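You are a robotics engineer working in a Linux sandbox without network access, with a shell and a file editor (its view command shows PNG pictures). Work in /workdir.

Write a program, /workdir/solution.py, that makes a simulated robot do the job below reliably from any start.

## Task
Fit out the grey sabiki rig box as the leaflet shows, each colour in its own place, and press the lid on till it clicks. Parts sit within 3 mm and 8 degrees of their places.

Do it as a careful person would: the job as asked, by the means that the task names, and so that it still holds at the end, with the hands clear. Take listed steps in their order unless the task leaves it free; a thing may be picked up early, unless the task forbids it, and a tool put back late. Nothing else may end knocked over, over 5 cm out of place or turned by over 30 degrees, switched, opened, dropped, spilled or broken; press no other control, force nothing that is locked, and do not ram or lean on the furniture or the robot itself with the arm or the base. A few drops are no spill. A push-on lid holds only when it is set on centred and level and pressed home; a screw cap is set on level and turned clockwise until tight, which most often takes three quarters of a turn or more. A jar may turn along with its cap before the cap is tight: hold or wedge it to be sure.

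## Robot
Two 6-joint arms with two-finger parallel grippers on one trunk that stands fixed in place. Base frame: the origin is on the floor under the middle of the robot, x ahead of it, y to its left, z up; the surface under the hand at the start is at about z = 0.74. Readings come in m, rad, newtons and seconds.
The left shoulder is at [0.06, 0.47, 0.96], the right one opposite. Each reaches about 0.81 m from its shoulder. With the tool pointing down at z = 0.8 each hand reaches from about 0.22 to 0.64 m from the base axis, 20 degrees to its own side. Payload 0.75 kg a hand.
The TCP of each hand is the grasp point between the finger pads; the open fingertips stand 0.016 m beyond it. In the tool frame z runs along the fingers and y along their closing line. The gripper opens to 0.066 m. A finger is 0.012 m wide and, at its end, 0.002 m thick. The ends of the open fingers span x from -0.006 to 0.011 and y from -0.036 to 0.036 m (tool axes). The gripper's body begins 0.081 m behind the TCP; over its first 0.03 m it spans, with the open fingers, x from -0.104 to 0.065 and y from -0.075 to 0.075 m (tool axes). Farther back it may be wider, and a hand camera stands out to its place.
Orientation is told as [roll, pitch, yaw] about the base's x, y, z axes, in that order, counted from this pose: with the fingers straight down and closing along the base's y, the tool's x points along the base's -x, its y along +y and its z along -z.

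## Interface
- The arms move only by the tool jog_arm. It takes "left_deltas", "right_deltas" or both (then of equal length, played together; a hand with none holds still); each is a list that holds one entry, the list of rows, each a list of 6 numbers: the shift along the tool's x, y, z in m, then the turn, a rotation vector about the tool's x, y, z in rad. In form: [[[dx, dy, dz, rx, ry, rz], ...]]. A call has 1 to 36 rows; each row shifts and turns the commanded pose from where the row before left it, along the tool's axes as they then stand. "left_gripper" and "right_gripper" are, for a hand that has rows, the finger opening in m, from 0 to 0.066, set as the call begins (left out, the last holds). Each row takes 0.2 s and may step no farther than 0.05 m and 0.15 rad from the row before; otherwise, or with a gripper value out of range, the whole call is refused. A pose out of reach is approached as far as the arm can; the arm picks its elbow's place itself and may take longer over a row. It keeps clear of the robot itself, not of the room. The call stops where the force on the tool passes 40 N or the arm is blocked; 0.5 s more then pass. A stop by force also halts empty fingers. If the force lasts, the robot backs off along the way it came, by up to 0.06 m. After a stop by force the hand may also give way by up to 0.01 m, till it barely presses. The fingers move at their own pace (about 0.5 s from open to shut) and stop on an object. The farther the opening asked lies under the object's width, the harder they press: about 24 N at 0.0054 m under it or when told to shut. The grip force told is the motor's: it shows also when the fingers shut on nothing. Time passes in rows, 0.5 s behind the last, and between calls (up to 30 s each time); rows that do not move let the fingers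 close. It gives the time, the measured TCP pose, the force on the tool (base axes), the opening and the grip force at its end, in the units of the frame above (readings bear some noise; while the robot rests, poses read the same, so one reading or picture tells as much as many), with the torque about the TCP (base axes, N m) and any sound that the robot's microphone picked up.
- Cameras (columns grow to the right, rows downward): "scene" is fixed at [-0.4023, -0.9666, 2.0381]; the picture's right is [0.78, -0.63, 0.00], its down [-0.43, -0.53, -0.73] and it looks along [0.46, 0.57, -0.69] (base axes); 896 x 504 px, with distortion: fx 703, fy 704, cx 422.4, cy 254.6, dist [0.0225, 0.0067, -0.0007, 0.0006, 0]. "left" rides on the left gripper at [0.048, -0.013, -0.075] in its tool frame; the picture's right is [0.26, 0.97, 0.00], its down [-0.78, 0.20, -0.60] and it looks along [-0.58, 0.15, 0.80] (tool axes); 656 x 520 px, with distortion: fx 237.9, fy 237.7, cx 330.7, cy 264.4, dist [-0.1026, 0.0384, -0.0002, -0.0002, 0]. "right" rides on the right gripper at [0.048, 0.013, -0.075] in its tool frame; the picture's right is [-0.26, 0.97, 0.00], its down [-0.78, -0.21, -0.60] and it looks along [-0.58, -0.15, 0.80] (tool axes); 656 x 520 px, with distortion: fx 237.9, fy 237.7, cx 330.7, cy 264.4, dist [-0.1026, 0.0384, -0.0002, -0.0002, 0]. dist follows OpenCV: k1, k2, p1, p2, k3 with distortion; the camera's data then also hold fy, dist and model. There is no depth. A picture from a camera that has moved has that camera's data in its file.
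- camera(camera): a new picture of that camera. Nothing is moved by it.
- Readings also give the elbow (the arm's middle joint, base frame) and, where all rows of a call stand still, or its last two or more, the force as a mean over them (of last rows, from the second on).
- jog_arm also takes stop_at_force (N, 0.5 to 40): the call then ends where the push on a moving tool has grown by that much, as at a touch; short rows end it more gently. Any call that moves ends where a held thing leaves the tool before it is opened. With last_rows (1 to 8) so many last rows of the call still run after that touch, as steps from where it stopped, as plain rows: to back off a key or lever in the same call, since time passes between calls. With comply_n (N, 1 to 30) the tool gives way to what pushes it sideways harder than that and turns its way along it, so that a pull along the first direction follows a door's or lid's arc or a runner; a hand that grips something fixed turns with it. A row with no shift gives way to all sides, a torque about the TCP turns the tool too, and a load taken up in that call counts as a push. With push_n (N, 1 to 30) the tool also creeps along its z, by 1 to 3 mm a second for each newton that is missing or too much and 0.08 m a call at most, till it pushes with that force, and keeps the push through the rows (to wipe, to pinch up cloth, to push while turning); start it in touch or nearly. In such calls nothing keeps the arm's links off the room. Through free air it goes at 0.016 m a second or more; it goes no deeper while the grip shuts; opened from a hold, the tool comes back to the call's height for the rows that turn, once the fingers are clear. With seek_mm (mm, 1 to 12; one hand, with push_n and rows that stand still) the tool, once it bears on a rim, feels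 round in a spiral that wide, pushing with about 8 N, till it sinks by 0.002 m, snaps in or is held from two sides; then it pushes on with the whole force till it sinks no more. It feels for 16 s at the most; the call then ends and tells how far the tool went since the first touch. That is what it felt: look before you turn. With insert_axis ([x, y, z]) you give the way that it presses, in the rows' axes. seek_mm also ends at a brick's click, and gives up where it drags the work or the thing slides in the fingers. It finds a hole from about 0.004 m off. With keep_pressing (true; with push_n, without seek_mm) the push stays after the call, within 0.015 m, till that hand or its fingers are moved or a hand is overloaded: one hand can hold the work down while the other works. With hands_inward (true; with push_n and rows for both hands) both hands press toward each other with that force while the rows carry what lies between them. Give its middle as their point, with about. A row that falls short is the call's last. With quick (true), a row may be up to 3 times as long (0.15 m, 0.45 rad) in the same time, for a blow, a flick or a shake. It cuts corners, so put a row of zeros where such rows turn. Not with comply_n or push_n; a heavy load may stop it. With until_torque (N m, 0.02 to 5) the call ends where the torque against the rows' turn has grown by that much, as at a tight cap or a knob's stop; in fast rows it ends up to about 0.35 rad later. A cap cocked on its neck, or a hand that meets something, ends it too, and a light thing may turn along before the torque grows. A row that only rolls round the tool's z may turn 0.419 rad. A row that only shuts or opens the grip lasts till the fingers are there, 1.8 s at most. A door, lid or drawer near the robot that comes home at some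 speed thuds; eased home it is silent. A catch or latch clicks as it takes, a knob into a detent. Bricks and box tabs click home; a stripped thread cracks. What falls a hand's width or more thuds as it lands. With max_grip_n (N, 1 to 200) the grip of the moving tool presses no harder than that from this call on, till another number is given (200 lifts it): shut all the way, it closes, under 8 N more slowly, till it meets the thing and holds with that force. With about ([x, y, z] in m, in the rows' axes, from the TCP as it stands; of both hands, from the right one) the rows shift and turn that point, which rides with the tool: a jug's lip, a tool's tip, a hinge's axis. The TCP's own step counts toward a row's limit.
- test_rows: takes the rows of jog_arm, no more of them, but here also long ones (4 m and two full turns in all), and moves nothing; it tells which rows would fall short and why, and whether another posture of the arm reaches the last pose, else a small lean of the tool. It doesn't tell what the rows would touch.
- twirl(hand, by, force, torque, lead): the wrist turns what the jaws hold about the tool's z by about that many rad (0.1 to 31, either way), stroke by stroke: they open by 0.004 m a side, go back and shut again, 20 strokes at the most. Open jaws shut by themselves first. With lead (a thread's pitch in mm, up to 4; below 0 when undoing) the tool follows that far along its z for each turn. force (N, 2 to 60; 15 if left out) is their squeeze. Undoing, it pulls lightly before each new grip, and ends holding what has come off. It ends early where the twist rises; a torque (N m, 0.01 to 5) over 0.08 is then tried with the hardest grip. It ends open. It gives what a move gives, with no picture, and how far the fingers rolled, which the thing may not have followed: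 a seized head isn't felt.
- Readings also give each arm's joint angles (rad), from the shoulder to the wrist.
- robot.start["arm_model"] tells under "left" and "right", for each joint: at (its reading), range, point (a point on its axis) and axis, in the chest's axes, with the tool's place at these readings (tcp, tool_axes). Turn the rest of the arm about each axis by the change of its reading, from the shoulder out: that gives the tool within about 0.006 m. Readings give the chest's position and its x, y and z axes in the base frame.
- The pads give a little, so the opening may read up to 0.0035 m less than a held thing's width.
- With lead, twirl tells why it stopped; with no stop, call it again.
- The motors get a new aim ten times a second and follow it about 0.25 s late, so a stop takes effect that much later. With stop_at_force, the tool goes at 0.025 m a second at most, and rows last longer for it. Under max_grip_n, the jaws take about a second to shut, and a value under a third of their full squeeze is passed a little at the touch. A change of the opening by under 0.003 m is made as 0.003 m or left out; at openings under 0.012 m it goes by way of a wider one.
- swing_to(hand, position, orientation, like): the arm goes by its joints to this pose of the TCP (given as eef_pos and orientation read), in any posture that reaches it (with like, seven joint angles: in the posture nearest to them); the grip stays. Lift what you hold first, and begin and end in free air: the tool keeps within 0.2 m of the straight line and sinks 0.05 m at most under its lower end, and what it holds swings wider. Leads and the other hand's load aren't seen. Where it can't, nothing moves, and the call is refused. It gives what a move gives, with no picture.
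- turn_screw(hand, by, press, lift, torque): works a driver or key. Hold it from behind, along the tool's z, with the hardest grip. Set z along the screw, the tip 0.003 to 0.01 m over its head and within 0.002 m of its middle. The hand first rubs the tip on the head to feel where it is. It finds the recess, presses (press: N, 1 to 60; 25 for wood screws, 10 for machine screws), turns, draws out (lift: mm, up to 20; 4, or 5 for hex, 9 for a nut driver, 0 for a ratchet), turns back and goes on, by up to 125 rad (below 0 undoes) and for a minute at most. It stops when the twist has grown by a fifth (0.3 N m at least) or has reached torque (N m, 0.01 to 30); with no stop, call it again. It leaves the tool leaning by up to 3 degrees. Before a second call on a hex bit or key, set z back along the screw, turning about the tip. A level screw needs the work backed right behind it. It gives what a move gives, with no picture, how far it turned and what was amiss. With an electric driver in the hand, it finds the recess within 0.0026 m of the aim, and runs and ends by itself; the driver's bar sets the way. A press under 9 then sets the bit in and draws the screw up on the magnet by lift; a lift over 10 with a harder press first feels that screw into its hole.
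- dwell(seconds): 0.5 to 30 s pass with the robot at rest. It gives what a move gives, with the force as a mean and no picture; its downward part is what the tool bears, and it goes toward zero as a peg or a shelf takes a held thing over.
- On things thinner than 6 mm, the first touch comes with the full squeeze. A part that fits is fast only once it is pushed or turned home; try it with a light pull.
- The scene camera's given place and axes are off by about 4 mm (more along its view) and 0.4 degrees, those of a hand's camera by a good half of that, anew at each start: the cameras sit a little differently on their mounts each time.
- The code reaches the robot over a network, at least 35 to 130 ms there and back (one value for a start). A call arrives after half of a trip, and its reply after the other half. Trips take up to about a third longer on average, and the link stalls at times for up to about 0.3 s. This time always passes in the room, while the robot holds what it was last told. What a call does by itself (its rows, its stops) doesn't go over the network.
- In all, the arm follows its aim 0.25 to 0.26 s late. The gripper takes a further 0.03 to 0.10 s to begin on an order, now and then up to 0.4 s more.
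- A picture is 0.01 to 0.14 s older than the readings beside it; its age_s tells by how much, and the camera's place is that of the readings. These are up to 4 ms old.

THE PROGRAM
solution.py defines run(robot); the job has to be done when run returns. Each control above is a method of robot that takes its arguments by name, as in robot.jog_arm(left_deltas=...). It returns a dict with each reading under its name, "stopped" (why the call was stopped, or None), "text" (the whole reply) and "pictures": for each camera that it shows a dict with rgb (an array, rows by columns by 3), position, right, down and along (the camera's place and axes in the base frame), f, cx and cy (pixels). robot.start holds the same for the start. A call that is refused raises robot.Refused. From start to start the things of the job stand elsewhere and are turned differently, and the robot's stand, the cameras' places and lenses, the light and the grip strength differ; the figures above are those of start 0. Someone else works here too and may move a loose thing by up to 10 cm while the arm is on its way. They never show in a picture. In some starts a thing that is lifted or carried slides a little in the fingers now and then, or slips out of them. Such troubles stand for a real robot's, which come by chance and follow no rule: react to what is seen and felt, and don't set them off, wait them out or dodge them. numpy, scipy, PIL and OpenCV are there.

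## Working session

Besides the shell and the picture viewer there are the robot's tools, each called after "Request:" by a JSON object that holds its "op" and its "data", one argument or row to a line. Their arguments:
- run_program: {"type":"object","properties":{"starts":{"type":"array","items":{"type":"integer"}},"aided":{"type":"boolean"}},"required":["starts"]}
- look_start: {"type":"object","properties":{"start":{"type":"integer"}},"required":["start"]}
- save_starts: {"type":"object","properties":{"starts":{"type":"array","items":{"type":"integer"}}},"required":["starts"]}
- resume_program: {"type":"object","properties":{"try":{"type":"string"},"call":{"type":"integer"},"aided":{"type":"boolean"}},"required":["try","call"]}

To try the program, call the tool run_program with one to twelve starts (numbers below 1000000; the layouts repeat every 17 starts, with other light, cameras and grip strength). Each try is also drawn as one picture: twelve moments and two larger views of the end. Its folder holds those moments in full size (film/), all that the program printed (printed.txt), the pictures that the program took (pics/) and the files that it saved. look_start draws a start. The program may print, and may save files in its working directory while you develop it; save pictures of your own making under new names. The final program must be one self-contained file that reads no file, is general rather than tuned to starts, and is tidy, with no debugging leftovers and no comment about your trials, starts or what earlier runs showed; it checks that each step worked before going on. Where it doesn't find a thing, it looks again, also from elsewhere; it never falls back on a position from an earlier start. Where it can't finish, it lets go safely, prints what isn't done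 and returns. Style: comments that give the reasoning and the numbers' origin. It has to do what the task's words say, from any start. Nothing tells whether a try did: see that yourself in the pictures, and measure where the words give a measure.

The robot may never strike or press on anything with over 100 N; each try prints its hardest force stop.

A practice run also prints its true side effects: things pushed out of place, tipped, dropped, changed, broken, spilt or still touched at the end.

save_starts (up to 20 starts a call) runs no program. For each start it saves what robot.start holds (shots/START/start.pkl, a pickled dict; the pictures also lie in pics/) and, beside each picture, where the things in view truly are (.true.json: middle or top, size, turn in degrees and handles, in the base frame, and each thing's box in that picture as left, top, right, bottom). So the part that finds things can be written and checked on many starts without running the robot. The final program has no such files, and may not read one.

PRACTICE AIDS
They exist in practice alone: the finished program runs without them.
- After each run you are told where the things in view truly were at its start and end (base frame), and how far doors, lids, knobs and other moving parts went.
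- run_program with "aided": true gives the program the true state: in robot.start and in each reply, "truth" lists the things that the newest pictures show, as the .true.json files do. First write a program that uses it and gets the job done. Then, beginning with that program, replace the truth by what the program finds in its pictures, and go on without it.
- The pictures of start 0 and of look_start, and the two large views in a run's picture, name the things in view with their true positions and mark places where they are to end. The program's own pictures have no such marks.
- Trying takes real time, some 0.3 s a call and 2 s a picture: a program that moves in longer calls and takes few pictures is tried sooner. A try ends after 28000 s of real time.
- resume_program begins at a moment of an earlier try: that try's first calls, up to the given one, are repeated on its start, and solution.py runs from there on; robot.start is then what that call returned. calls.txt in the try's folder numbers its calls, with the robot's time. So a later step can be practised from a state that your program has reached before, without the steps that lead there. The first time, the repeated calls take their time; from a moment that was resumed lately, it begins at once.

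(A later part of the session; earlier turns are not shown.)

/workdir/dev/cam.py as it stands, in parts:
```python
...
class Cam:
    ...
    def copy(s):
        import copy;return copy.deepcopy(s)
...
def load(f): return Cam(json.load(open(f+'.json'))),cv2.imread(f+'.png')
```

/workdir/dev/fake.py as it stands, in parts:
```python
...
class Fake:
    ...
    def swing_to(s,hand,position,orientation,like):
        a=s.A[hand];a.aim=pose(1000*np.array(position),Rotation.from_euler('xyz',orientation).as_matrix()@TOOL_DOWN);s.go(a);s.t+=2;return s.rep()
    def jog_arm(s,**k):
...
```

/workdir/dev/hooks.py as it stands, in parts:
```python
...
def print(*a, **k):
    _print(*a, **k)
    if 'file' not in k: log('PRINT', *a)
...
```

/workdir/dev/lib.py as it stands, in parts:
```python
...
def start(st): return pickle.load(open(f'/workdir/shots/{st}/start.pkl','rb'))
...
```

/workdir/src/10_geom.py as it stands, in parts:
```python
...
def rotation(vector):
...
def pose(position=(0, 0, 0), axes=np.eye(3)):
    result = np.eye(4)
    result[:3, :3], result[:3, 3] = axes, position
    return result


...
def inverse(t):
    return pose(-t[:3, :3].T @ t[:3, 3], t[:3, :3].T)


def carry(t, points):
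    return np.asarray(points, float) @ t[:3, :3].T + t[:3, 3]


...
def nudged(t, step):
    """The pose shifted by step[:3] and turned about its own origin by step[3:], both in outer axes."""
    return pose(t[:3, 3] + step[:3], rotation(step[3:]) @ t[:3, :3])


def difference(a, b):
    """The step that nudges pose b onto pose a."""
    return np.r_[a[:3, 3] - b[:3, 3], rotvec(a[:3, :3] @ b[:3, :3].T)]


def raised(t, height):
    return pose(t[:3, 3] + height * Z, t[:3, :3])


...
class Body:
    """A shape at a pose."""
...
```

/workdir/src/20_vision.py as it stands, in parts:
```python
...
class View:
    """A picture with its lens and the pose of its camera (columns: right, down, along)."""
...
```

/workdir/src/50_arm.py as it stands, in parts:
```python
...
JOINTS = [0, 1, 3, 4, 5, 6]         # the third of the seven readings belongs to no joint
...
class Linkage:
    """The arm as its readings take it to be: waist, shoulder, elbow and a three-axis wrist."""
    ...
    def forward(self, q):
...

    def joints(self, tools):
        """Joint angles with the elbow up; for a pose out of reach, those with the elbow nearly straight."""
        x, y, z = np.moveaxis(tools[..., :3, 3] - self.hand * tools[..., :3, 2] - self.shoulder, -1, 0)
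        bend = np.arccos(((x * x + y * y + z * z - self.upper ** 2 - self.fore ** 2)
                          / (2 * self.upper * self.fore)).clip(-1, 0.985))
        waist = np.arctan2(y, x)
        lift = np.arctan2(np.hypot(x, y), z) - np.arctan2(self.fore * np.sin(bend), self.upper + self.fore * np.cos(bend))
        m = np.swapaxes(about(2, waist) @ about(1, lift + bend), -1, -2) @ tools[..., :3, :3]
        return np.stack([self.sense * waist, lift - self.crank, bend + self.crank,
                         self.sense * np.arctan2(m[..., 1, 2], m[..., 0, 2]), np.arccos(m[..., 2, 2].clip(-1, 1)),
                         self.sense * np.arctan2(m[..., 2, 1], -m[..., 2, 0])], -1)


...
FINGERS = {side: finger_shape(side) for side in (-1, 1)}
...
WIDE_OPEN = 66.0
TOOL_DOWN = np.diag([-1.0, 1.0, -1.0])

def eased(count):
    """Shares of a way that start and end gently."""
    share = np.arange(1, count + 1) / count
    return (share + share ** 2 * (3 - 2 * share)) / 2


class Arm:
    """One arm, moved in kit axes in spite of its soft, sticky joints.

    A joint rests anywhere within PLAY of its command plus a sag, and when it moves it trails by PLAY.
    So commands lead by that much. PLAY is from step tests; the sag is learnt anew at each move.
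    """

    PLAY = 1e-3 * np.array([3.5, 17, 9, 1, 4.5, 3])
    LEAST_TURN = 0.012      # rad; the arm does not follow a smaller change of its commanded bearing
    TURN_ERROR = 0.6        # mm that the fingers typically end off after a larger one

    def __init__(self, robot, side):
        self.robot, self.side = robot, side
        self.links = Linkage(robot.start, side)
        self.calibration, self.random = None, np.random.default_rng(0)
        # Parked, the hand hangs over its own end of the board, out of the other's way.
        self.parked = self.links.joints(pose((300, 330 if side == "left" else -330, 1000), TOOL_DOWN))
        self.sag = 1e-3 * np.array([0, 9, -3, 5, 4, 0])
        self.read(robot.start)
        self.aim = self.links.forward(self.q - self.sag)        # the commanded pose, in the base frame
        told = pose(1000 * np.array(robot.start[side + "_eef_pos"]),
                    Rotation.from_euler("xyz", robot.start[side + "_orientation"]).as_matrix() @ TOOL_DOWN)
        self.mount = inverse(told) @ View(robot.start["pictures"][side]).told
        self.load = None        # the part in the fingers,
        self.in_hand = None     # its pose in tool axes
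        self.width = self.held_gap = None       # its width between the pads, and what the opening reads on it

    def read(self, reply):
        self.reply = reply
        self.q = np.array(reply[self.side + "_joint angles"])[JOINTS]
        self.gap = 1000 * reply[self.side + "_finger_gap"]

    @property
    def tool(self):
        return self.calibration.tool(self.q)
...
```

```bash
cd /workdir && cat dev/hooks.py dev/build.py dev/e1.py dev/e2.py dev/e3.py dev/fake.py dev/lib.py dev/armdata.py dev/show.py; ls runs* | head -40
```

```text
# ================================================================== development only
import pickle as _pk, time as _tm, traceback as _tb
np.set_printoptions(suppress=True, linewidth=220, precision=2)
_LOG = open('log.txt', 'w'); _REC = {'looks': [], 'sends': []}; _ST = {'n': 0, 't': 0, 'truth': {}, 'bench': None}
def log(*a):
    print('%4d %6.1f' % (_ST['n'], _ST['t']), *a, file=_LOG, flush=True)
def _dump():
    _pk.dump(_REC, open('rec.pkl', 'wb'))
def _fmt(d): return '(%s | %s)' % (' '.join('%.1f' % x for x in d[:3]), ' '.join('%.1f' % x for x in d[3:] / DEG))
class _Proxy:
    def __init__(s, r):
        s._r = r; s.start = r.start; s.Refused = r.Refused; s._see(r.start)
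    def _see(s, rep):
        _ST['t'] = rep.get('t', _ST['t'])
        tr = rep.get('truth') or []
        for t in (tr['things'] if isinstance(tr, dict) else tr):
            _ST['truth'][t['name']] = t
    def __getattr__(s, k):
        def f(**kw):
            rep = getattr(s._r, k)(**kw); _ST['n'] += 1; s._see(rep)
            if rep.get('stopped'): log('STOPPED', rep['stopped'])
            if k not in _ST: _ST[k] = 1; log('first', k, list(rep), rep.get('text'))
            for line in rep.get('text', '').split('\n'):
                if any(w in line for w in ('sound', 'click', 'thud', 'heard', 'crack')): log('SOUND', line)
            return rep
        return f
def _wrap(cls, name, after):
    old = getattr(cls, name) if cls else globals()[name]
    def new(*a, **k):
        r = old(*a, **k); after(r, *a, **k); return r
    if cls: setattr(cls, name, new)
    else: globals()[name] = new
_send = Arm.send
def _send2(s, aims, opening=None, **o):
    q0, a0, t0 = s.q.copy(), s.aim.copy(), _ST['t']
    r = _send(s, aims, opening, **o)
    _REC['sends'].append(dict(n=_ST['n'], side=s.side, q0=q0, a0=a0, aims=np.array(aims), q=s.q.copy(), sag=s.sag.copy(), t0=t0, t=_ST['t'], o=o, opening=opening, load=s.load and s.load.name,
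                              reply={k: v for k, v in s.reply.items() if k not in ('pictures', 'truth')}))
    return r
Arm.send = _send2
def _after_shift(r, s, goal, *a, **k):
    log('    shift', s.side[0], 'at', s.tool[:3, 3].round(1), 'off', _fmt(difference(s.tool, goal)), 'lag', (1e3 * (s.q - s.links.joints(s.aim))).round().astype(int), 'F', s.reply[s.side + '_force'], 'T' if k.get('touching') else '')
_wrap(Arm, 'shift', _after_shift)
_wrap(Arm, 'set_fingers', lambda r, s, o, **k: log('    fingers', s.side[0], '%.1f -> %.1f' % (o, s.gap), 'N', s.reply[s.side + '_finger_force'], k))
_wrap(Bench, 'travel', lambda r, b, s, goal, *a, **k: log('  travel', s.side[0], goal[:3, 3].round(), 'z', goal[:3, 2], 'q', s.q, 'off', _fmt(difference(s.tool, goal)), 'gap %.1f' % s.gap))
_look = Bench.look
def _look2(b, arm):
    T0 = arm.tool; v = _look(b, arm)
    log('   look', arm.side[0], 'score %.2f' % v.score, 'news', _fmt(difference(arm.tool, T0)))
    v.rec = dict(n=_ST['n'], side=arm.side, pose=v.pose, tool=arm.tool, gap=arm.gap, load=arm.load and arm.load.name, in_hand=arm.in_hand, score=v.score,
                 parts=[(p.name, p.pose) for p in b.parts], easel=[f.pose for f in b.fixtures[1:]], mount=arm.mount, q=arm.q.copy())
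    _REC['looks'].append(v.rec)
    return v
Bench.look = _look2
_fb = fit_body; _FB = []
def fit_body(*a, **k):
    m = _fb(*a, **k); _FB.append('%.2f/%d' % (m.score, m.count)); return m
_see = Bench.see
def _see2(b, v, p, *c, **k):
    P = p.pose; _FB.clear(); r = _see(b, v, p, *c, **k)
    log('   see', p.name, r, *_FB, 'moved', _fmt(difference(p.pose, P)), 'at', p.pose[:3, 3].round(1))
    if hasattr(v, 'rec'): v.rec['parts'] = [(p.name, p.pose) for p in b.parts]
    return r
Bench.see = _see2
_sl = Bench.see_load
def _sl2(b, arm, v):
    P = arm.in_hand; _FB.clear(); r = _sl(b, arm, v)
    log('   load', r, *_FB, 'moved(tool)', _fmt(difference(arm.in_hand, P)), 'at', (arm.tool @ arm.in_hand)[:3, 3].round(1)); v.rec['in_hand'] = arm.in_hand
    return r
Bench.see_load = _sl2
_wrap(Bench, 'fit_mount', lambda r, b, arm: log('mount', arm.side, arm.mount[:3, 3]))
_wrap(Bench, 'sort_winders', lambda r, b, v: log('winders', r, [(p.name[:3], int(p.pose[1, 3])) for p in b.parts if 'winder' in p.name]))
_wrap(Route, 'pick', lambda r, s, *a: log(' pick', s.part.name, r and (r[0].side, r[1], s.part.widths[r[1]]), 'cost %.2f' % s.cost))
_wrap(Route, 'berth_for', lambda r, s, *a: log(' berth', r and (r[0].pose[:3, 3].round(1), r[1])))
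_wrap(Setting, 'slide', lambda r, s, o, *a, **k: log('   slide', _fmt(o), r, 'part off', _fmt(difference(s.arm.tool @ s.arm.in_hand, s.target))))
_wrap(Setting, 'line_up', lambda r, s: log('  lined up', r, 'part off', _fmt(difference(s.arm.tool @ s.arm.in_hand, s.target))))
def _after_fit(r, b, p, *a):
    log('== FIT', p.name, r, None if p.pose is None else _fmt(difference(p.pose, p.twin_nearest(p.place, p.pose)))); _dump()
_wrap(None, 'fit', _after_fit)
_print = print
def print(*a, **k):
    _print(*a, **k)
    if 'file' not in k: log('PRINT', *a)
def true_find(b, part, view=None):
    T = _ST['truth']
    if part.name == 'lid': part.pose = pose((-25, -255, 23)); return
    if part.name not in T: raise Setback('no truth')
    ref = _ST['origin']; t = T[part.name]
    R = rotation(Z * (t['yaw'] + 90) * DEG)
    if t['tilt'] > 45: R = rotation(Z * t['yaw'] * DEG) @ rotation(X * np.pi / 2)
    part.pose = pose(1000 * np.array(t['centre']) - ref, R)
_run = run
def run(robot):
    robot = _Proxy(robot)
    key = tuple(robot.start['left_eef_pos']); st = _STARTS.get(key); _ST['start'] = st
    if st is not None: _ST['origin'] = np.array([480 + 50 * (st == 15), 10 - 50 * (st == 0) + 50 * (st in (1, 8, 10, 15)), 758.])
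    try:
        globals().get('experiment', _run)(robot)
    except Exception:
        log(_tb.format_exc()); _print(_tb.format_exc()[-600:])
    finally:
        log('END'); _dump()
import sys,glob,pickle
src=''.join(open(f).read().rstrip('\n')+'\n\n\n' for f in sorted(glob.glob('/workdir/src/*.py'))).rstrip('\n')+'\n'
if len(sys.argv)>1:
    S={tuple(pickle.load(open(f'/workdir/shots/{i}/start.pkl','rb'))['left_eef_pos']):i for i in range(17)}
    src+=f'\n_STARTS={S!r}\n'+open('/workdir/dev/hooks.py').read()
    for f in sys.argv[2:]: src+='\n'+open(f).read()
open('/workdir/solution.py','w').write(src);compile(src,'solution.py','exec');print(len(src.split('\n')),'lines')
Bench.find=true_find
def experiment(robot):
    b=Bench(robot);b.get_ready();b.survey()
    for p in b.parts:
        if p.pose is None: b.find(p)
    for p in b.parts: fit(b,p)
    b.park()
Bench.find=true_find
PLAN={13:['sinker rack','16 mm sinker'],1:['long divider'],2:['short divider'],5:['snap carton','pink bead tube'],6:['red winder','green winder'],7:['lid'],
      0:['sinker rack'],3:['pink bead tube'],4:['snap carton'],14:['purple winder'],15:['long divider'],16:['lid']}
def experiment(robot):
    b=Bench(robot);b.get_ready();b.survey()
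    for p in b.parts:
        if p.pose is None:
            try: b.find(p)
            except Setback: log('no truth',p.name)
    for p in b.parts:
        if p.name in PLAN.get(_ST['start'],[]): fit(b,p)
    b.park()
def experiment(robot):
    b=Bench(robot);b.get_ready();right,left=b.arms
    st=_ST['start'];rng=np.random.default_rng(st)
    arm,at,lean={13:(left,(-31,58,95),0),2:(right,(-31,-71,95),0),4:(right,(5,-60,100),22),5:(left,(-150,250,100),0)}[st]
    b.travel(arm,pose(at,rotation(-lean*DEG*Y)@TOOL_DOWN))
    L=arm.links;base=arm.aim.copy();q=L.joints(base)
    def vec(d):
        d=np.r_[np.array(d)*1e-3,0,0,0];T=L.forward(q+d);return T[:3,3]-L.hand*T[:3,2]-(base[:3,3]-L.hand*base[:3,2])
    r=unit((base[:3,3]-L.shoulder)*[1,1,0]);B=np.array([r,np.cross(Z,r),Z])
    def go(C,offs): arm.send([pose(C+o,base[:3,:3]) for o in offs])
    def home(d,n): v=vec(d);return [v/2,v,v]+[v*(1-s) for s in np.arange(1,n+1)/n]+[0*v]
    def dith(d,n,hold,a0,a1): v=vec(d);return [v*a*(-1)**k for k,a in enumerate(np.linspace(a0,a1,n)) for _ in range(hold)]+[0*v]
    V={'H1':home((-8,-60,25),4),'H2':home((-10,-80,45),7),'H3':home((-8,-60,-25),4),
       'D1':dith((3.5,24,-14),17,2,1.2,.15),'D2':dith((7,48,-28),24,1,1,.1),'D3':dith((3.5,24,-14),8,2,1.2,.3)}
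    for name,offs in V.items():
        log(name,'first offs',offs[1]@B.T)
        for k in range(9):
            C=base[:3,3]+rng.uniform(-2,2,3);out=[]
            go(C,offs)
            for dz in (0,3,7):
                if dz: go(C,[-dz*Z+1.5*Z,-dz*Z,-dz*Z])
                T=L.forward(arm.q);e=B@(T[:3,3]-C);out.append((e,(arm.q-L.joints(arm.aim))*1e3))
                if name[0]=='D' and k>2: break
            _REC.setdefault('ex',[]).append((name,out))
            log(name,*[f'{e.round(1)} {l.round().astype(int)}' for e,l in out])
        _dump()
# crude stand-in for the simulator: play model, no contacts
import os,sys
os.environ['OMP_NUM_THREADS']='1'
st=int(sys.argv[1]);os.makedirs('/workdir/tmp/fake/pics',exist_ok=True);os.chdir('/workdir/tmp/fake')
exec(compile(open('/workdir/solution.py').read(),'/workdir/solution.py','exec'))
import json,pickle
def truth(st):
    seen={}
    for c in ['scene','right','left']:
        for t in json.load(open(f'/workdir/shots/{st}/pics/000_{c}.true.json'))['things']: seen[t['name']]=t
    return list(seen.values())
class Fake:
    class Refused(Exception): pass
    def __init__(s):
        s.start=pickle.load(open(f'/workdir/shots/{st}/start.pkl','rb'));s.start['truth']=truth(st);s.t=0;s.n=0
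        o=np.array([480+50*(st==15),10-50*(st==0)+50*(st in(1,8,10,15)),758.]);s.A={};rng=np.random.default_rng(1)
        for h in('left','right'):
            a=Arm(s,h);a.calibration=c=Calibration(a.links,pose(o),a.q);c.errors=rng.multivariate_normal(np.zeros(18),c.cov*.5);a.sag=a.sag+rng.normal(size=6)*.002;s.A[h]=a
        s.kit=Body(kit_shape());s.P=[p for g in leaflet_steps() for p in g];T={t['name']:t for t in s.start['truth']}
        for p in s.P:
            if p.name=='lid': p.pose=pose((-25,-255,23))
            elif 'winder' in p.name: p.pose=p.homes[['yellow','blue','red','purple','green','orange','teal'].index(p.name.split()[0])].pose
            elif p.homes: p.pose=p.homes[0].pose
            else:
                t=T[p.name];R=rotation(Z*(t['yaw']+90)*DEG)
                if t['tilt']>45: R=rotation(Z*t['yaw']*DEG)@rotation(X*np.pi/2)
                p.pose=pose(np.array(t['centre'])*1000-o,R)
    def rep(s):
        r=dict(t=s.t,stopped=None,text='');s.n+=1
        for h,a in s.A.items():
            r[h+'_joint angles']=np.insert(np.round(a.q/.0015)*.0015,2,0).tolist();r[h+'_finger_gap']=a.gap/1000;r[h+'_force']=[0,0,0];r[h+'_finger_force']=0
        return r
    def go(s,a):
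        c=a.links.joints(a.aim)+a.sag;a.q=a.q.clip(c-a.PLAY*.9,c+a.PLAY*.9)
        if a.load: a.load.pose=a.tool@a.in_hand
    def swing_to(s,hand,position,orientation,like):
        a=s.A[hand];a.aim=pose(1000*np.array(position),Rotation.from_euler('xyz',orientation).as_matrix()@TOOL_DOWN);s.go(a);s.t+=2;return s.rep()
    def jog_arm(s,**k):
        h='left' if 'left_deltas' in k else 'right';a=s.A[h];g=k.get(h+'_gripper');rows=np.array(k[h+'_deltas'][0])
        assert 1<=len(rows)<=36 and np.linalg.norm(rows[:,:3],axis=1).max()<=.05 and np.linalg.norm(rows[:,3:],axis=1).max()<=.15
        if g is not None:
            a.gap=g*1000
            if g==0:
                ln=np.linspace(-30,30,301)
                for p in s.P:
                    pts=carry(inverse(p.pose)@a.tool,PAD+ln[:,None]*Y);ins=np.zeros(301,bool)
                    for so in p.shape.solids: ins|=(pts@so.normals.T<so.offsets).all(1)
                    if ins[130:170].any():
                        a.gap=np.ptp(ln[ins])-1;p.pose=pose(-a.tool[:3,1]*ln[ins].mean())@p.pose;a.load=p;a.in_hand=inverse(a.tool)@p.pose;break
            elif a.load: log('FAKE released',a.load.name,_fmt(difference(a.load.pose,a.load.twin_nearest(a.load.place,a.load.pose))));a.load.pose[2,3]-=np.clip(a.load.pose[2,3]-a.load.place[2,3],-8,8)*(a.load.error(a.load.pose,a.load.place)[0]<9);a.load=None
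        for r in rows:
            a.aim=a.aim@pose(r[:3]*1000,rotation(r[3:]));s.go(a);s.t+=.2
        s.t+=.6;return s.rep()
    def camera(s,camera):
        r=s.rep();pic=dict(s.start['pictures'][camera])
        if camera!='scene':
            a=s.A[camera];v=View(pic);v.pose=a.tool@a.mount
            if not hasattr(a,'rays'): v0=View(pic);v0.pose=np.eye(4);a.rays=v0.rays(np.stack(np.meshgrid(np.arange(328)*2+.5,np.arange(260)*2+.5),-1).reshape(-1,2))
            col=cast([s.kit]+s.P+a.fingers(a.tool),v.eye,a.rays@v.pose[:3,:3].T)[1].reshape(260,328,3)
            pic['rgb']=cv2.resize(col,(656,520)).clip(0,255).astype(np.uint8);cv2.imwrite('pics/%03d_%s.png'%(s.n,camera),pic['rgb'][:,:,::-1])
        r['pictures']={camera:pic};return r
run(Fake())
import os
os.environ['OMP_NUM_THREADS']='1';os.environ['OPENBLAS_NUM_THREADS']='1'
import sys,pickle,json,glob,time
for f in sorted(glob.glob('/workdir/src/*.py')): exec(compile(open(f).read(),f,'exec'))
np.set_printoptions(suppress=True,linewidth=200,precision=2)
def draw(view,edges,sc=2,g=0.7,im=None,col=(0,255,0)):
    if im is None: im=(cv2.resize(view.rgb[:,:,::-1]/255,None,fx=sc,fy=sc,interpolation=cv2.INTER_CUBIC).clip(0,1)**g*255).astype(np.uint8)
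    for u in view.pixels(edges.points): 
        x,y=np.round((u+.5)*sc-.5).astype(int);im[max(y,0):y+min(sc,2),max(x,0):x+min(sc,2)]=col
    return im
def truth(st):
    seen={}
    for c in ['scene','right','left']:
        for t in json.load(open(f'/workdir/shots/{st}/pics/000_{c}.true.json'))['things']: seen[(t['name'],tuple(t['centre']))]=t
    return list(seen.values())
def origin(st):
    st%=17;return np.array([480+50*(st==15),10-50*(st==0)+50*(st in(1,8,10,15)),758.])
def start(st): return pickle.load(open(f'/workdir/shots/{st}/start.pkl','rb'))
def sheet(ims,cols,out='/workdir/tmp/a.png'):
    h=max(i.shape[0] for i in ims);w=max(i.shape[1] for i in ims)
    ims=[cv2.copyMakeBorder(i,0,h-i.shape[0],0,w-i.shape[1],0) for i in ims]
    while len(ims)%cols: ims.append(np.zeros_like(ims[0]))
    cv2.imwrite(out,np.vstack([np.hstack(ims[i:i+cols]) for i in range(0,len(ims),cols)]))
exec(open('dev/lib.py').read())
def jac(l,q):
    T=l.forward(q);return np.array([difference(l.forward(q+1e-6*e),T) for e in np.eye(6)]).T/1e-6*np.array([1e-3]*3+[1]*3)[:,None]
@functools.cache
def prep(run,st,old=True):
    R=pickle.load(open(f'runs/{run}_start{st}/rec.pkl','rb'));S=start(st%17);L={h:Linkage(S,h) for h in('left','right')};D=R['sends'];true={};last={}
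    for r in D:
        h=r['side'];l=r['l']=L[h]
        if old:   # replay with rounded rows
            if h not in last or np.abs(last[h]-r['a0']).max()>1e-6: true[h]=r['a0'].copy()
            before=r['a0'];T=true[h];out=[];t0=T
            for aim in r['aims']:
                way=difference(aim,before);count=int(max(np.linalg.norm(way[:3])/49,np.linalg.norm(way[3:])/0.147))+1
                for _ in range(count):
                    row=(np.r_[way[:3]@before[:3,:3]/1000,way[3:]@before[:3,:3]]/count).round(4);before=nudged(before,way/count);T=T@pose(row[:3]*1000,rotation(row[3:]))
                out.append(T)
            last[h]=before;true[h]=T;r['a0']=t0;r['aims']=np.array(out)
        r['c0']=l.joints(r['a0']);r['c']=l.joints(r['aims']);r['st']=st
        r['J']=jac(l,r['q']);r['qr']=np.array(r['reply'][h+'_joint angles'])[JOINTS]
        r['lag']=(r['qr']-r['c'][-1])*1e3;r['turn']=1e3*np.linalg.norm(difference(r['aims'][-1],r['a0'])[3:])
    return D
# show.py run start n[,n..] [scale] [crop]: pictures with the believed edges
exec(open('/workdir/dev/lib.py').read())
def load_view(folder,rec):
    fs=sorted(glob.glob(f'{folder}/pics/*_{rec["side"]}.png'));R=rec
    return fs
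def views(folder):
    R=pickle.load(open(folder+'/rec.pkl','rb'))['looks'];out={}
    for side in('left','right'):
        fs=sorted(glob.glob(f'{folder}/pics/*_{side}.png'),key=lambda f:int(f.split('/')[-1].split('_')[0]))[3:]
        for f,r in zip(fs,[r for r in R if r['side']==side]): r['file']=f;out[r['n']]=r
    return out
def make(r):
    j=json.load(open(r['file'][:-3]+'json'));j['rgb']=cv2.imread(r['file'])[:,:,::-1];v=View(j);v.pose=r['pose']
    parts=[p for g in leaflet_steps() for p in g]
    for p,(n,T) in zip(parts,r['parts']): p.pose=T
    v.load=None
    if r['load']:
        c=[p for p in parts if p.name==r['load']];held=r['tool']@r['in_hand']
        v.load=c[r.get('which',0)] if len(c)>1 else c[0];v.load.pose=held
    v.fingers=[Body(sh,r['tool']@pose(s*r['gap']/2*Y)) for s,sh in FINGERS.items()];v.hand=v.fingers
    v.parts=parts;v.fix=[Body(kit_shape())]+[Body(easel_shape(),T) for T in r['easel']];v.rec=r
    return v
if __name__=='__main__' and len(sys.argv)>3:
    V=views(f'/workdir/runs/{sys.argv[1]}_start{sys.argv[2]}');sc=float(sys.argv[4]) if len(sys.argv)>4 else 1
    crop=list(map(int,sys.argv[5].split(','))) if len(sys.argv)>5 else [0,0,656,520];ims=[];plain=len(sys.argv)>6
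    for n in map(int,sys.argv[3].split(',')):
        v=make(V[n]);P=[p for p in v.parts if p.pose is not None]
        im=(cv2.resize(v.rgb[:,:,::-1]/255,None,fx=sc,fy=sc,interpolation=cv2.INTER_CUBIC).clip(0,1)**.75*255).astype(np.uint8)
        for bodies,others,col in(() if plain else((v.fix[:1],P,(0,255,0)),(P,v.fix,(255,0,255)))):
            for u in v.pixels(Edges(v,bodies,others,3000,shun=v.fingers).points): x,y=np.round((u+.5)*sc-.5).astype(int);im[y:y+1+(sc>2.5),x:x+1+(sc>2.5)]=col
        im=im[int(crop[1]*sc):int(crop[3]*sc),int(crop[0]*sc):int(crop[2]*sc)].copy();cv2.putText(im,str(n),(5,18),0,.6,(0,255,255),1);ims.append(im)
    sheet(ims,max(1,min(len(ims),int(1500//ims[0].shape[1]))))
002_start1
003_start5
004_start13
004_start16
004_start2
004_start5
005_start13
005_start16
006_start13
006_start16
007_start13
008_start13
009_start0
009_start1
009_start13
009_start14
009_start15
009_start16
009_start2
009_start3
009_start4
009_start5
009_start6
009_start7
010_start13
010_start2
010_start4
010_start5
```

View /workdir/start0/pics/000_scene.png

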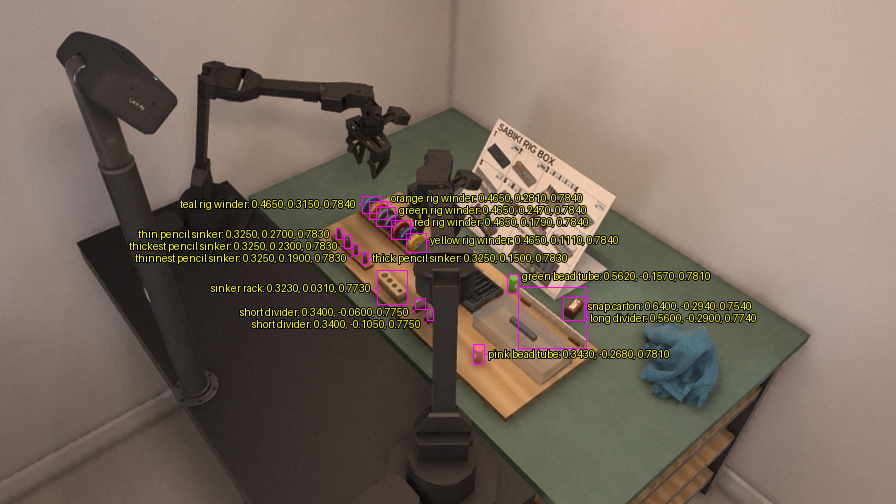

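```bash
cd /workdir && cp -r src tmp/src_before_arm && python3 - <<'E'
s=open('src/50_arm.py').read()
i=s.index('def eased(count):')
new='''def eased(count):
    """Shares of a way that start and end gently."""
    share = np.arange(1, count + 1) / count
    return (share + share ** 2 * (3 - 2 * share)) / 2


def line(start, end, pace):
    """Poses on the straight way between two, about 'pace' mm apart."""
    way = difference(end, start)
    count = int(max(np.linalg.norm(way[:3]) / pace, np.linalg.norm(way[3:]) / 0.08)) + 1
    return [nudged(start, share * way) for share in np.arange(1, count + 1) / count]


class Arm:
    """One arm, moved in kit axes in spite of its soft, sticky joints.

    A joint rests anywhere within its play of its command plus a sag, and trails by that play when it moves.
    So commands lead by the play. The figures are from step tests; the sag is learnt further at each landing.
    """

    PLAY = 1e-3 * np.array([2.2, 0, 6.5, 3.5, 3.5, 3])
    SAG = 1e-3 * np.array([0, 4.5, 10, 0, -1.5, -1.5])
    BY_REACH = 1e-3 * np.array([0, 0.035, 0, 0, 0, 0])      # per mm: the shoulder bears more, the farther out
    ROLLING = np.array([True, False, False, True, False, True])
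    STILL = 0.7e-3      # rad; commands scatter by about this much, so a smaller error is left alone
    DROP = 10           # mm of descent, after which every joint that takes part has used up its play

    def __init__(self, robot, side):
        self.robot, self.side = robot, side
        self.links, self.calibration = Linkage(robot.start, side), None
        # Parked, the hand hangs over its own end of the board, out of the other's way.
        self.parked = self.links.joints(pose((300, 330 if side == "left" else -330, 1000), TOOL_DOWN))
        self.sag, self.lesson = self.SAG.copy(), None
        self.read(robot.start)
        self.aim, self.aim_known = self.links.forward(self.q), False        # the commanded pose, in the base frame
        told = pose(1000 * np.array(robot.start[side + "_eef_pos"]),
                    Rotation.from_euler("xyz", robot.start[side + "_orientation"]).as_matrix() @ TOOL_DOWN)
        self.mount = inverse(told) @ View(robot.start["pictures"][side]).told
        self.load = None

    def read(self, reply):
        self.reply = reply
        self.q = np.array(reply[self.side + "_joint angles"])[JOINTS]
        self.gap = 1000 * reply[self.side + "_finger_gap"]

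    @property
    def tool(self):
        return self.calibration.tool(self.q)

    def fingers(self, tool):
        return [Body(shape, tool @ pose(side * self.gap / 2 * Y)) for side, shape in FINGERS.items()]

    def carried(self, tool):
        """The fingers and what they hold."""
        return self.fingers(tool) + ([Body(self.load.part.shape, tool @ self.load.pose)] if self.load else [])

    def swing(self, q):
        """Go to a posture by an absolute command, after which the commanded pose is known for sure."""
        aim = self.links.forward(q)
        angles = Rotation.from_matrix(aim[:3, :3] @ TOOL_DOWN).as_euler("xyz")
        self.read(self.robot.swing_to(hand=self.side, position=(aim[:3, 3] / 1000).tolist(),
                                      orientation=angles.tolist(), like=np.insert(q, 2, 0).tolist()))
        self.aim, self.aim_known, self.lesson = aim, True, None

    def lose_aim(self):
        self.aim, self.aim_known = self.links.forward(self.q - self._band(self.q)[0]), False

    def send(self, aims, opening=None, **options):
        """Command these poses one after the other. Returns why the arm stopped short, or None."""
        rows = []
        for aim in aims:
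            way = difference(aim, self.aim)
            for left in range(int(max(np.linalg.norm(way[:3]) / 49, np.linalg.norm(way[3:]) / 0.147)) + 1, 0, -1):
                shift, twist = difference(aim, self.aim).reshape(2, 3) @ self.aim[:3, :3] / left
                rows.append(np.r_[shift / 1000, twist].round(4))        # the robot takes four decimals
                self.aim = self.aim @ pose(1000 * rows[-1][:3], rotation(rows[-1][3:]))
        if opening is not None:
            options[self.side + "_gripper"] = float(np.clip(opening, 0, WIDE_OPEN)) / 1000
        for first in range(0, len(rows), 36):
            self.read(self.robot.jog_arm(**{self.side + "_deltas": [np.array(rows[first:first + 36]).tolist()]}, **options))
            if self.reply["stopped"]:
                self.lose_aim()
                return self.reply["stopped"]
        return None

    def _band(self, q):
        """The joints' sag and play in a posture."""
        more = self.BY_REACH * self.links.reach(q)
        return self.sag + more, self.PLAY + more

    def _learn_sag(self):
        """Learn from the last landing. This waits till the next move, as a picture may tell the joints more finely."""
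        if self.lesson is not None:
            sag, play = self._band(self.q)
            lag = self.q - self.links.joints(self.aim) - sag
            self.sag += 0.6 * np.where(self.lesson != 0, lag + self.lesson * play, lag - lag.clip(-play, play))
            self.lesson = None

    def follow(self, tools, learn=False, **options):
        """Go through these tool poses, one a row."""
        self._learn_sag()
        now = turned_at = self.q
        # A rolling joint is best commanded to the middle of its play, where the scatter does not move it.
        command = np.where(self.ROLLING, now - self.sag, self.links.joints(self.aim))
        aims, way = [], np.zeros(6)
        for goal in self.calibration.joints(np.array(tools)):
            sag, play = self._band(goal)
            onward = (goal - now) * way > 0
            moving = onward | (np.abs(goal - now) > self.STILL)
            turned_at = np.where(moving & ~onward, now, turned_at)
            way, now = np.where(moving, np.sign(goal - now), way), np.where(moving, goal, now)
            command = np.where(moving, goal - sag + play * way, command)
            aims.append(self.links.forward(command))
        stopped = self.send(aims + aims[-1:], **options)
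        if learn and not stopped:
            self.lesson = way * (np.abs(now - turned_at) > 3 * self.STILL)
        return stopped

    def shift(self, goal, pace=6.0, **options):
        return self.follow(line(self.tool, goal, pace), **options)

    def land(self, goal, via=(), then=(), **options):
        """Come straight down on a pose, which is the one way to reach it within about half a millimetre."""
        above = raised(goal, self.DROP)
        path = list(via) + line(via[-1] if len(via) else self.tool, above, 12) + [above] + line(above, goal, 4)
        return self.follow(path + ([goal] + list(then) if len(then) else []), learn=not len(then), **options)

    def miss(self, goal, points):
        """How far the points (tool axes) lie from where the goal has them: sideways at most, and their mean height."""
        off = carry(self.tool, points) - carry(goal, points)
        return np.linalg.norm(off[:, :2], axis=1).max(), off[:, 2].mean()

    def set_fingers(self, opening, **options):
        self._learn_sag()
        self.send([self.aim] * 2, opening, **options)
'''
s=s[:i]+new
s=s.replace('''    def joints(self, tools):
        """Joint angles with the elbow up''','''    def reach(self, q):
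        """How far out from the shoulder the wrist is."""
        return self.upper * np.sin(q[1] + self.crank) + self.fore * np.sin(q[1] + q[2])

    def joints(self, tools):
        """Joint angles with the elbow up''',1)
open('src/50_arm.py','w').write(s)
E
cat > tmp/t.py <<'E'
exec(open('dev/lib.py').read())
S=start(13);L=Linkage(S,'left');print(L.upper,L.fore,L.hand,L.crank,L.shoulder,L.limits)
for at in [(450,60,790),(450,60,830),(325,280,790),(465,340,800),(500,100,810)]:
    T=pose(at,TOOL_DOWN);q=L.joints(T);print(q,L.reach(q),(L.joints(raised(T,-1))-q)*1e3)
E
python3 tmp/t.py; ls runs/009_start16 runs/009_start16/pics | head -30; tail -42 runs/009_start16/log.txt | cut -c1-230
```

```text
305.8202249688532 300.00023333324253 199.7270887986905 0.1959698183337181 [ 60.1 470.  959.9] [[-3.05 -1.82  0.03 -3.05 -1.83 -3.05]
 [ 3.05  1.22  3.11  3.05  2.2   3.05]]
[ 0.81  0.96  0.92 -0.    1.26  0.81] 565.7932572945704 [ 0.    1.52  0.48  0.   -2.01  0.  ]
[ 0.81  0.91  0.89 -0.    1.34  0.81] 565.7932572945705 [ 0.    1.15  1.19  0.   -2.34  0.  ]
[ 0.62  0.3   2.2  -0.    0.65  0.62] 325.9938803106586 [ 0.    2.87  0.35  0.   -3.22  0.  ]
[ 0.31  0.5   1.77 -0.    0.87  0.31] 425.2575807672333 [ 0.    2.12  0.43  0.   -2.55  0.  ]
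[ 0.7   0.98  0.82 -0.    1.34  0.7 ] 574.8147614666833 [ 0.    1.27  0.93  0.   -2.19  0.  ]
runs/009_start16:
calls.txt
film
film.png
log.txt
pics
printed.txt
rec.pkl
solution.py

runs/009_start16/pics:
000_left.json
000_left.png
000_right.json
000_right.png
000_scene.json
000_scene.png
005_right.json
005_right.png
007_right.json
007_right.png
009_left.json
009_left.png
011_left.json
011_left.png
014_left.json
014_left.png
016_left.json
016_left.png
020_right.json
  31   79.7     fingers r 0.0 -> 13.4 N 22.3 {'max_grip_n': 200}
  32   79.7    look r score 0.61 news (0.1 -0.1 0.3 | -0.0 0.0 0.0)
  32   79.7    see lid True 0.62/321 moved (0.9 -0.1 -0.1 | 0.1 -0.2 -0.1) at [ -24.4 -254.9   23. ]
  33   82.5     shift r at [ -23.7 -247.5   81.3] off (0.7 0.1 0.3 | -0.0 -0.3 -0.1) lag [ 3 41 12 -2 -2  6] F [0.8, 0.9, -4.0] T
  33   82.5  berth (array([ 0.,  0., 41.]), np.True_)
  35   92.8   travel r [ -0.  -7. 103.] z [ 0.    0.4  -0.92] q [0.74 0.93 0.81 0.37 1.13 2.21] off (-0.9 -1.1 -5.1 | -0.6 0.2 0.0) gap 13.4
  36   92.8    look r score 0.85 news (-1.0 1.0 0.7 | 0.1 0.2 -0.0)
  36   92.8    load True 0.51/315 0.54/316 moved(tool) (-0.5 -0.2 8.3 | -0.3 1.2 0.1) at [-2.4  2.3 51.2]
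  36   92.8   lined up False part off (-2.4 2.3 10.2 | 0.6 0.2 -0.2)
  36   92.8  berth (array([ 0.,  0., 41.]), np.True_)
  37   96.1   travel r [  0.  -9. 111.] z [-0.    0.38 -0.92] q [0.74 0.93 0.76 0.36 1.18 2.23] off (1.4 -0.4 0.3 | -0.0 0.1 -0.3) gap 13.4
  38   96.1    look r score 0.77 news (-0.7 0.7 -0.2 | 0.0 0.1 0.0)
  38   96.1    load True 0.50/315 0.50/315 moved(tool) (-0.1 0.0 0.2 | -0.0 -0.0 -0.1) at [ 0.5  0.3 63.4]
  39   99.2     shift r at [  0.9 -10.4  95.2] off (0.5 -1.1 -2.5 | 0.2 -0.1 0.0) lag [  2  22 -12  -3  11   2] F [2.4, 0.9, 0.1] 
  40  100.4     shift r at [-0.  -8.8 98.1] off (-0.4 0.5 0.4 | 0.2 0.0 -0.2) lag [-3 16  5  1  4 -4] F [-5.8, -4.4, -1.1] 
  41  101.7     shift r at [-1.2 -9.9 95.1] off (-1.5 -0.6 -2.6 | -0.2 0.2 0.2) lag [ 5 30 -8 -3  8  0] F [1.9, 1.4, 0.2] 
  42  103.5     shift r at [  1.5 -11.   97.5] off (1.1 -1.7 -0.2 | 0.1 0.2 -0.0) lag [ 2 13 10  0  3 -2] F [-4.9, -4.1, -1.5] 
  43  104.8     shift r at [ 0.3 -8.2 97.8] off (-0.1 1.2 0.1 | 0.3 -0.1 -0.0) lag [-3 20 -6  2  8 -5] F [1.7, 0.7, -0.1] 
  44  104.8    look r score 0.83 news (-0.5 0.0 -0.7 | -0.1 0.1 0.0)
  44  104.8    load True 0.52/315 0.52/315 moved(tool) (-0.1 0.1 -0.0 | -0.1 -0.2 -0.0) at [-0.5  1.3 48.9]
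  45  107.3     shift r at [  0.8 -10.1  97.4] off (0.4 -0.7 -0.2 | -0.2 0.1 -0.0) lag [ 3 15  7 -1  4  0] F [-5.3, -4.7, -1.0] 
  46  109.0     shift r at [ 0.1 -8.1 98.5] off (-0.3 1.3 0.8 | -0.1 0.0 -0.1) lag [-3 17  3  2  7 -5] F [-2.4, -1.8, -0.6] 
  47  110.3     shift r at [  0.3 -10.6  95.4] off (-0.1 -1.2 -2.2 | -0.4 0.3 0.0) lag [ 3 30 -9 -2 10  1] F [4.0, 2.6, -0.2] 
  48  111.7     shift r at [ 0.8 -9.3 96. ] off (0.4 0.1 -1.6 | -0.2 0.1 -0.2) lag [-4 14  9  1  7 -5] F [-4.9, -4.9, -0.3] 
  49  113.0     shift r at [ 0.7 -9.2 96. ] off (0.3 0.1 -1.7 | -0.3 0.2 -0.1) lag [ 2 19 10  1  0 -2] F [-3.4, -2.7, -1.1] 
  50  113.0    look r score 0.83 news (-0.1 -0.0 0.1 | -0.0 0.0 -0.0)
  50  113.0    load True 0.51/315 0.51/315 moved(tool) (-0.0 -0.0 0.0 | 0.0 0.0 -0.0) at [-0.  -0.1 47.8]
  51  116.0     shift r at [ 0.9 -8.7 99. ] off (0.5 0.7 1.4 | -0.2 0.2 0.0) lag [ 1 20  6  2  4 -5] F [-4.2, -3.8, -0.8] 
  52  117.3     shift r at [-0.  -9.8 95.2] off (-0.4 -0.4 -2.5 | -0.4 0.4 -0.1) lag [ 2 28 -3  0  8  1] F [3.4, 3.2, -0.4] 
  53  118.5     shift r at [ 0.7 -8.9 98.1] off (0.3 0.4 0.4 | -0.3 0.2 0.0) lag [ 2 17 11  2  2 -4] F [-5.3, -4.2, -1.4] 
  54  118.5    look r score 0.84 news (0.3 -0.3 -0.2 | -0.0 -0.0 -0.0)
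  54  118.5    load True 0.51/315 0.51/315 moved(tool) (0.0 0.0 -0.0 | -0.0 0.0 0.0) at [ 0.4 -0.1 49.7]
  54  118.5   lined up True part off (0.4 -0.1 8.7 | -0.3 0.2 0.0)
  55  121.7     shift r at [ 1.3 -8.7 89.9] off (0.9 0.7 1.2 | 0.3 -0.1 0.1) lag [  2  21 -13   3  12   0] F [1.3, 1.2, 7.1] T
  55  121.7    slide (0.0 0.0 -0.5 | 0.0 0.0 0.0) True part off (1.0 0.9 0.7 | 0.3 -0.1 0.1)
  56  123.8     fingers r 26.6 -> 26.4 N 0.0 {}
  57  125.8     shift r at [  1.5  -9.8 114. ] off (0.9 0.6 4.0 | -0.6 0.5 0.1) lag [ 3 31  7 -1  3 -9] F [-1.5, -2.0, -1.0] T
  58  125.8    look r score 0.72 news (0.2 0.0 0.1 | 0.1 0.0 -0.1)
  58  125.8    see lid True 0.57/426 0.56/426 moved (0.5 0.3 1.5 | -0.2 -0.5 0.1) at [ 0.5  0.3 42.5]
  58  125.8 == FIT lid True (0.5 0.3 1.5 | -0.2 -0.5 0.1)
  59  132.0   travel r [-177. -342.  241.] z [ 0.02 -0.05 -1.  ] q [ 0.53 -0.27  2.05 -0.    1.34  0.54] off (-1.9 -1.4 4.8 | 0.7 -1.4 -0.3) gap 26.4
  59  132.0 END
```

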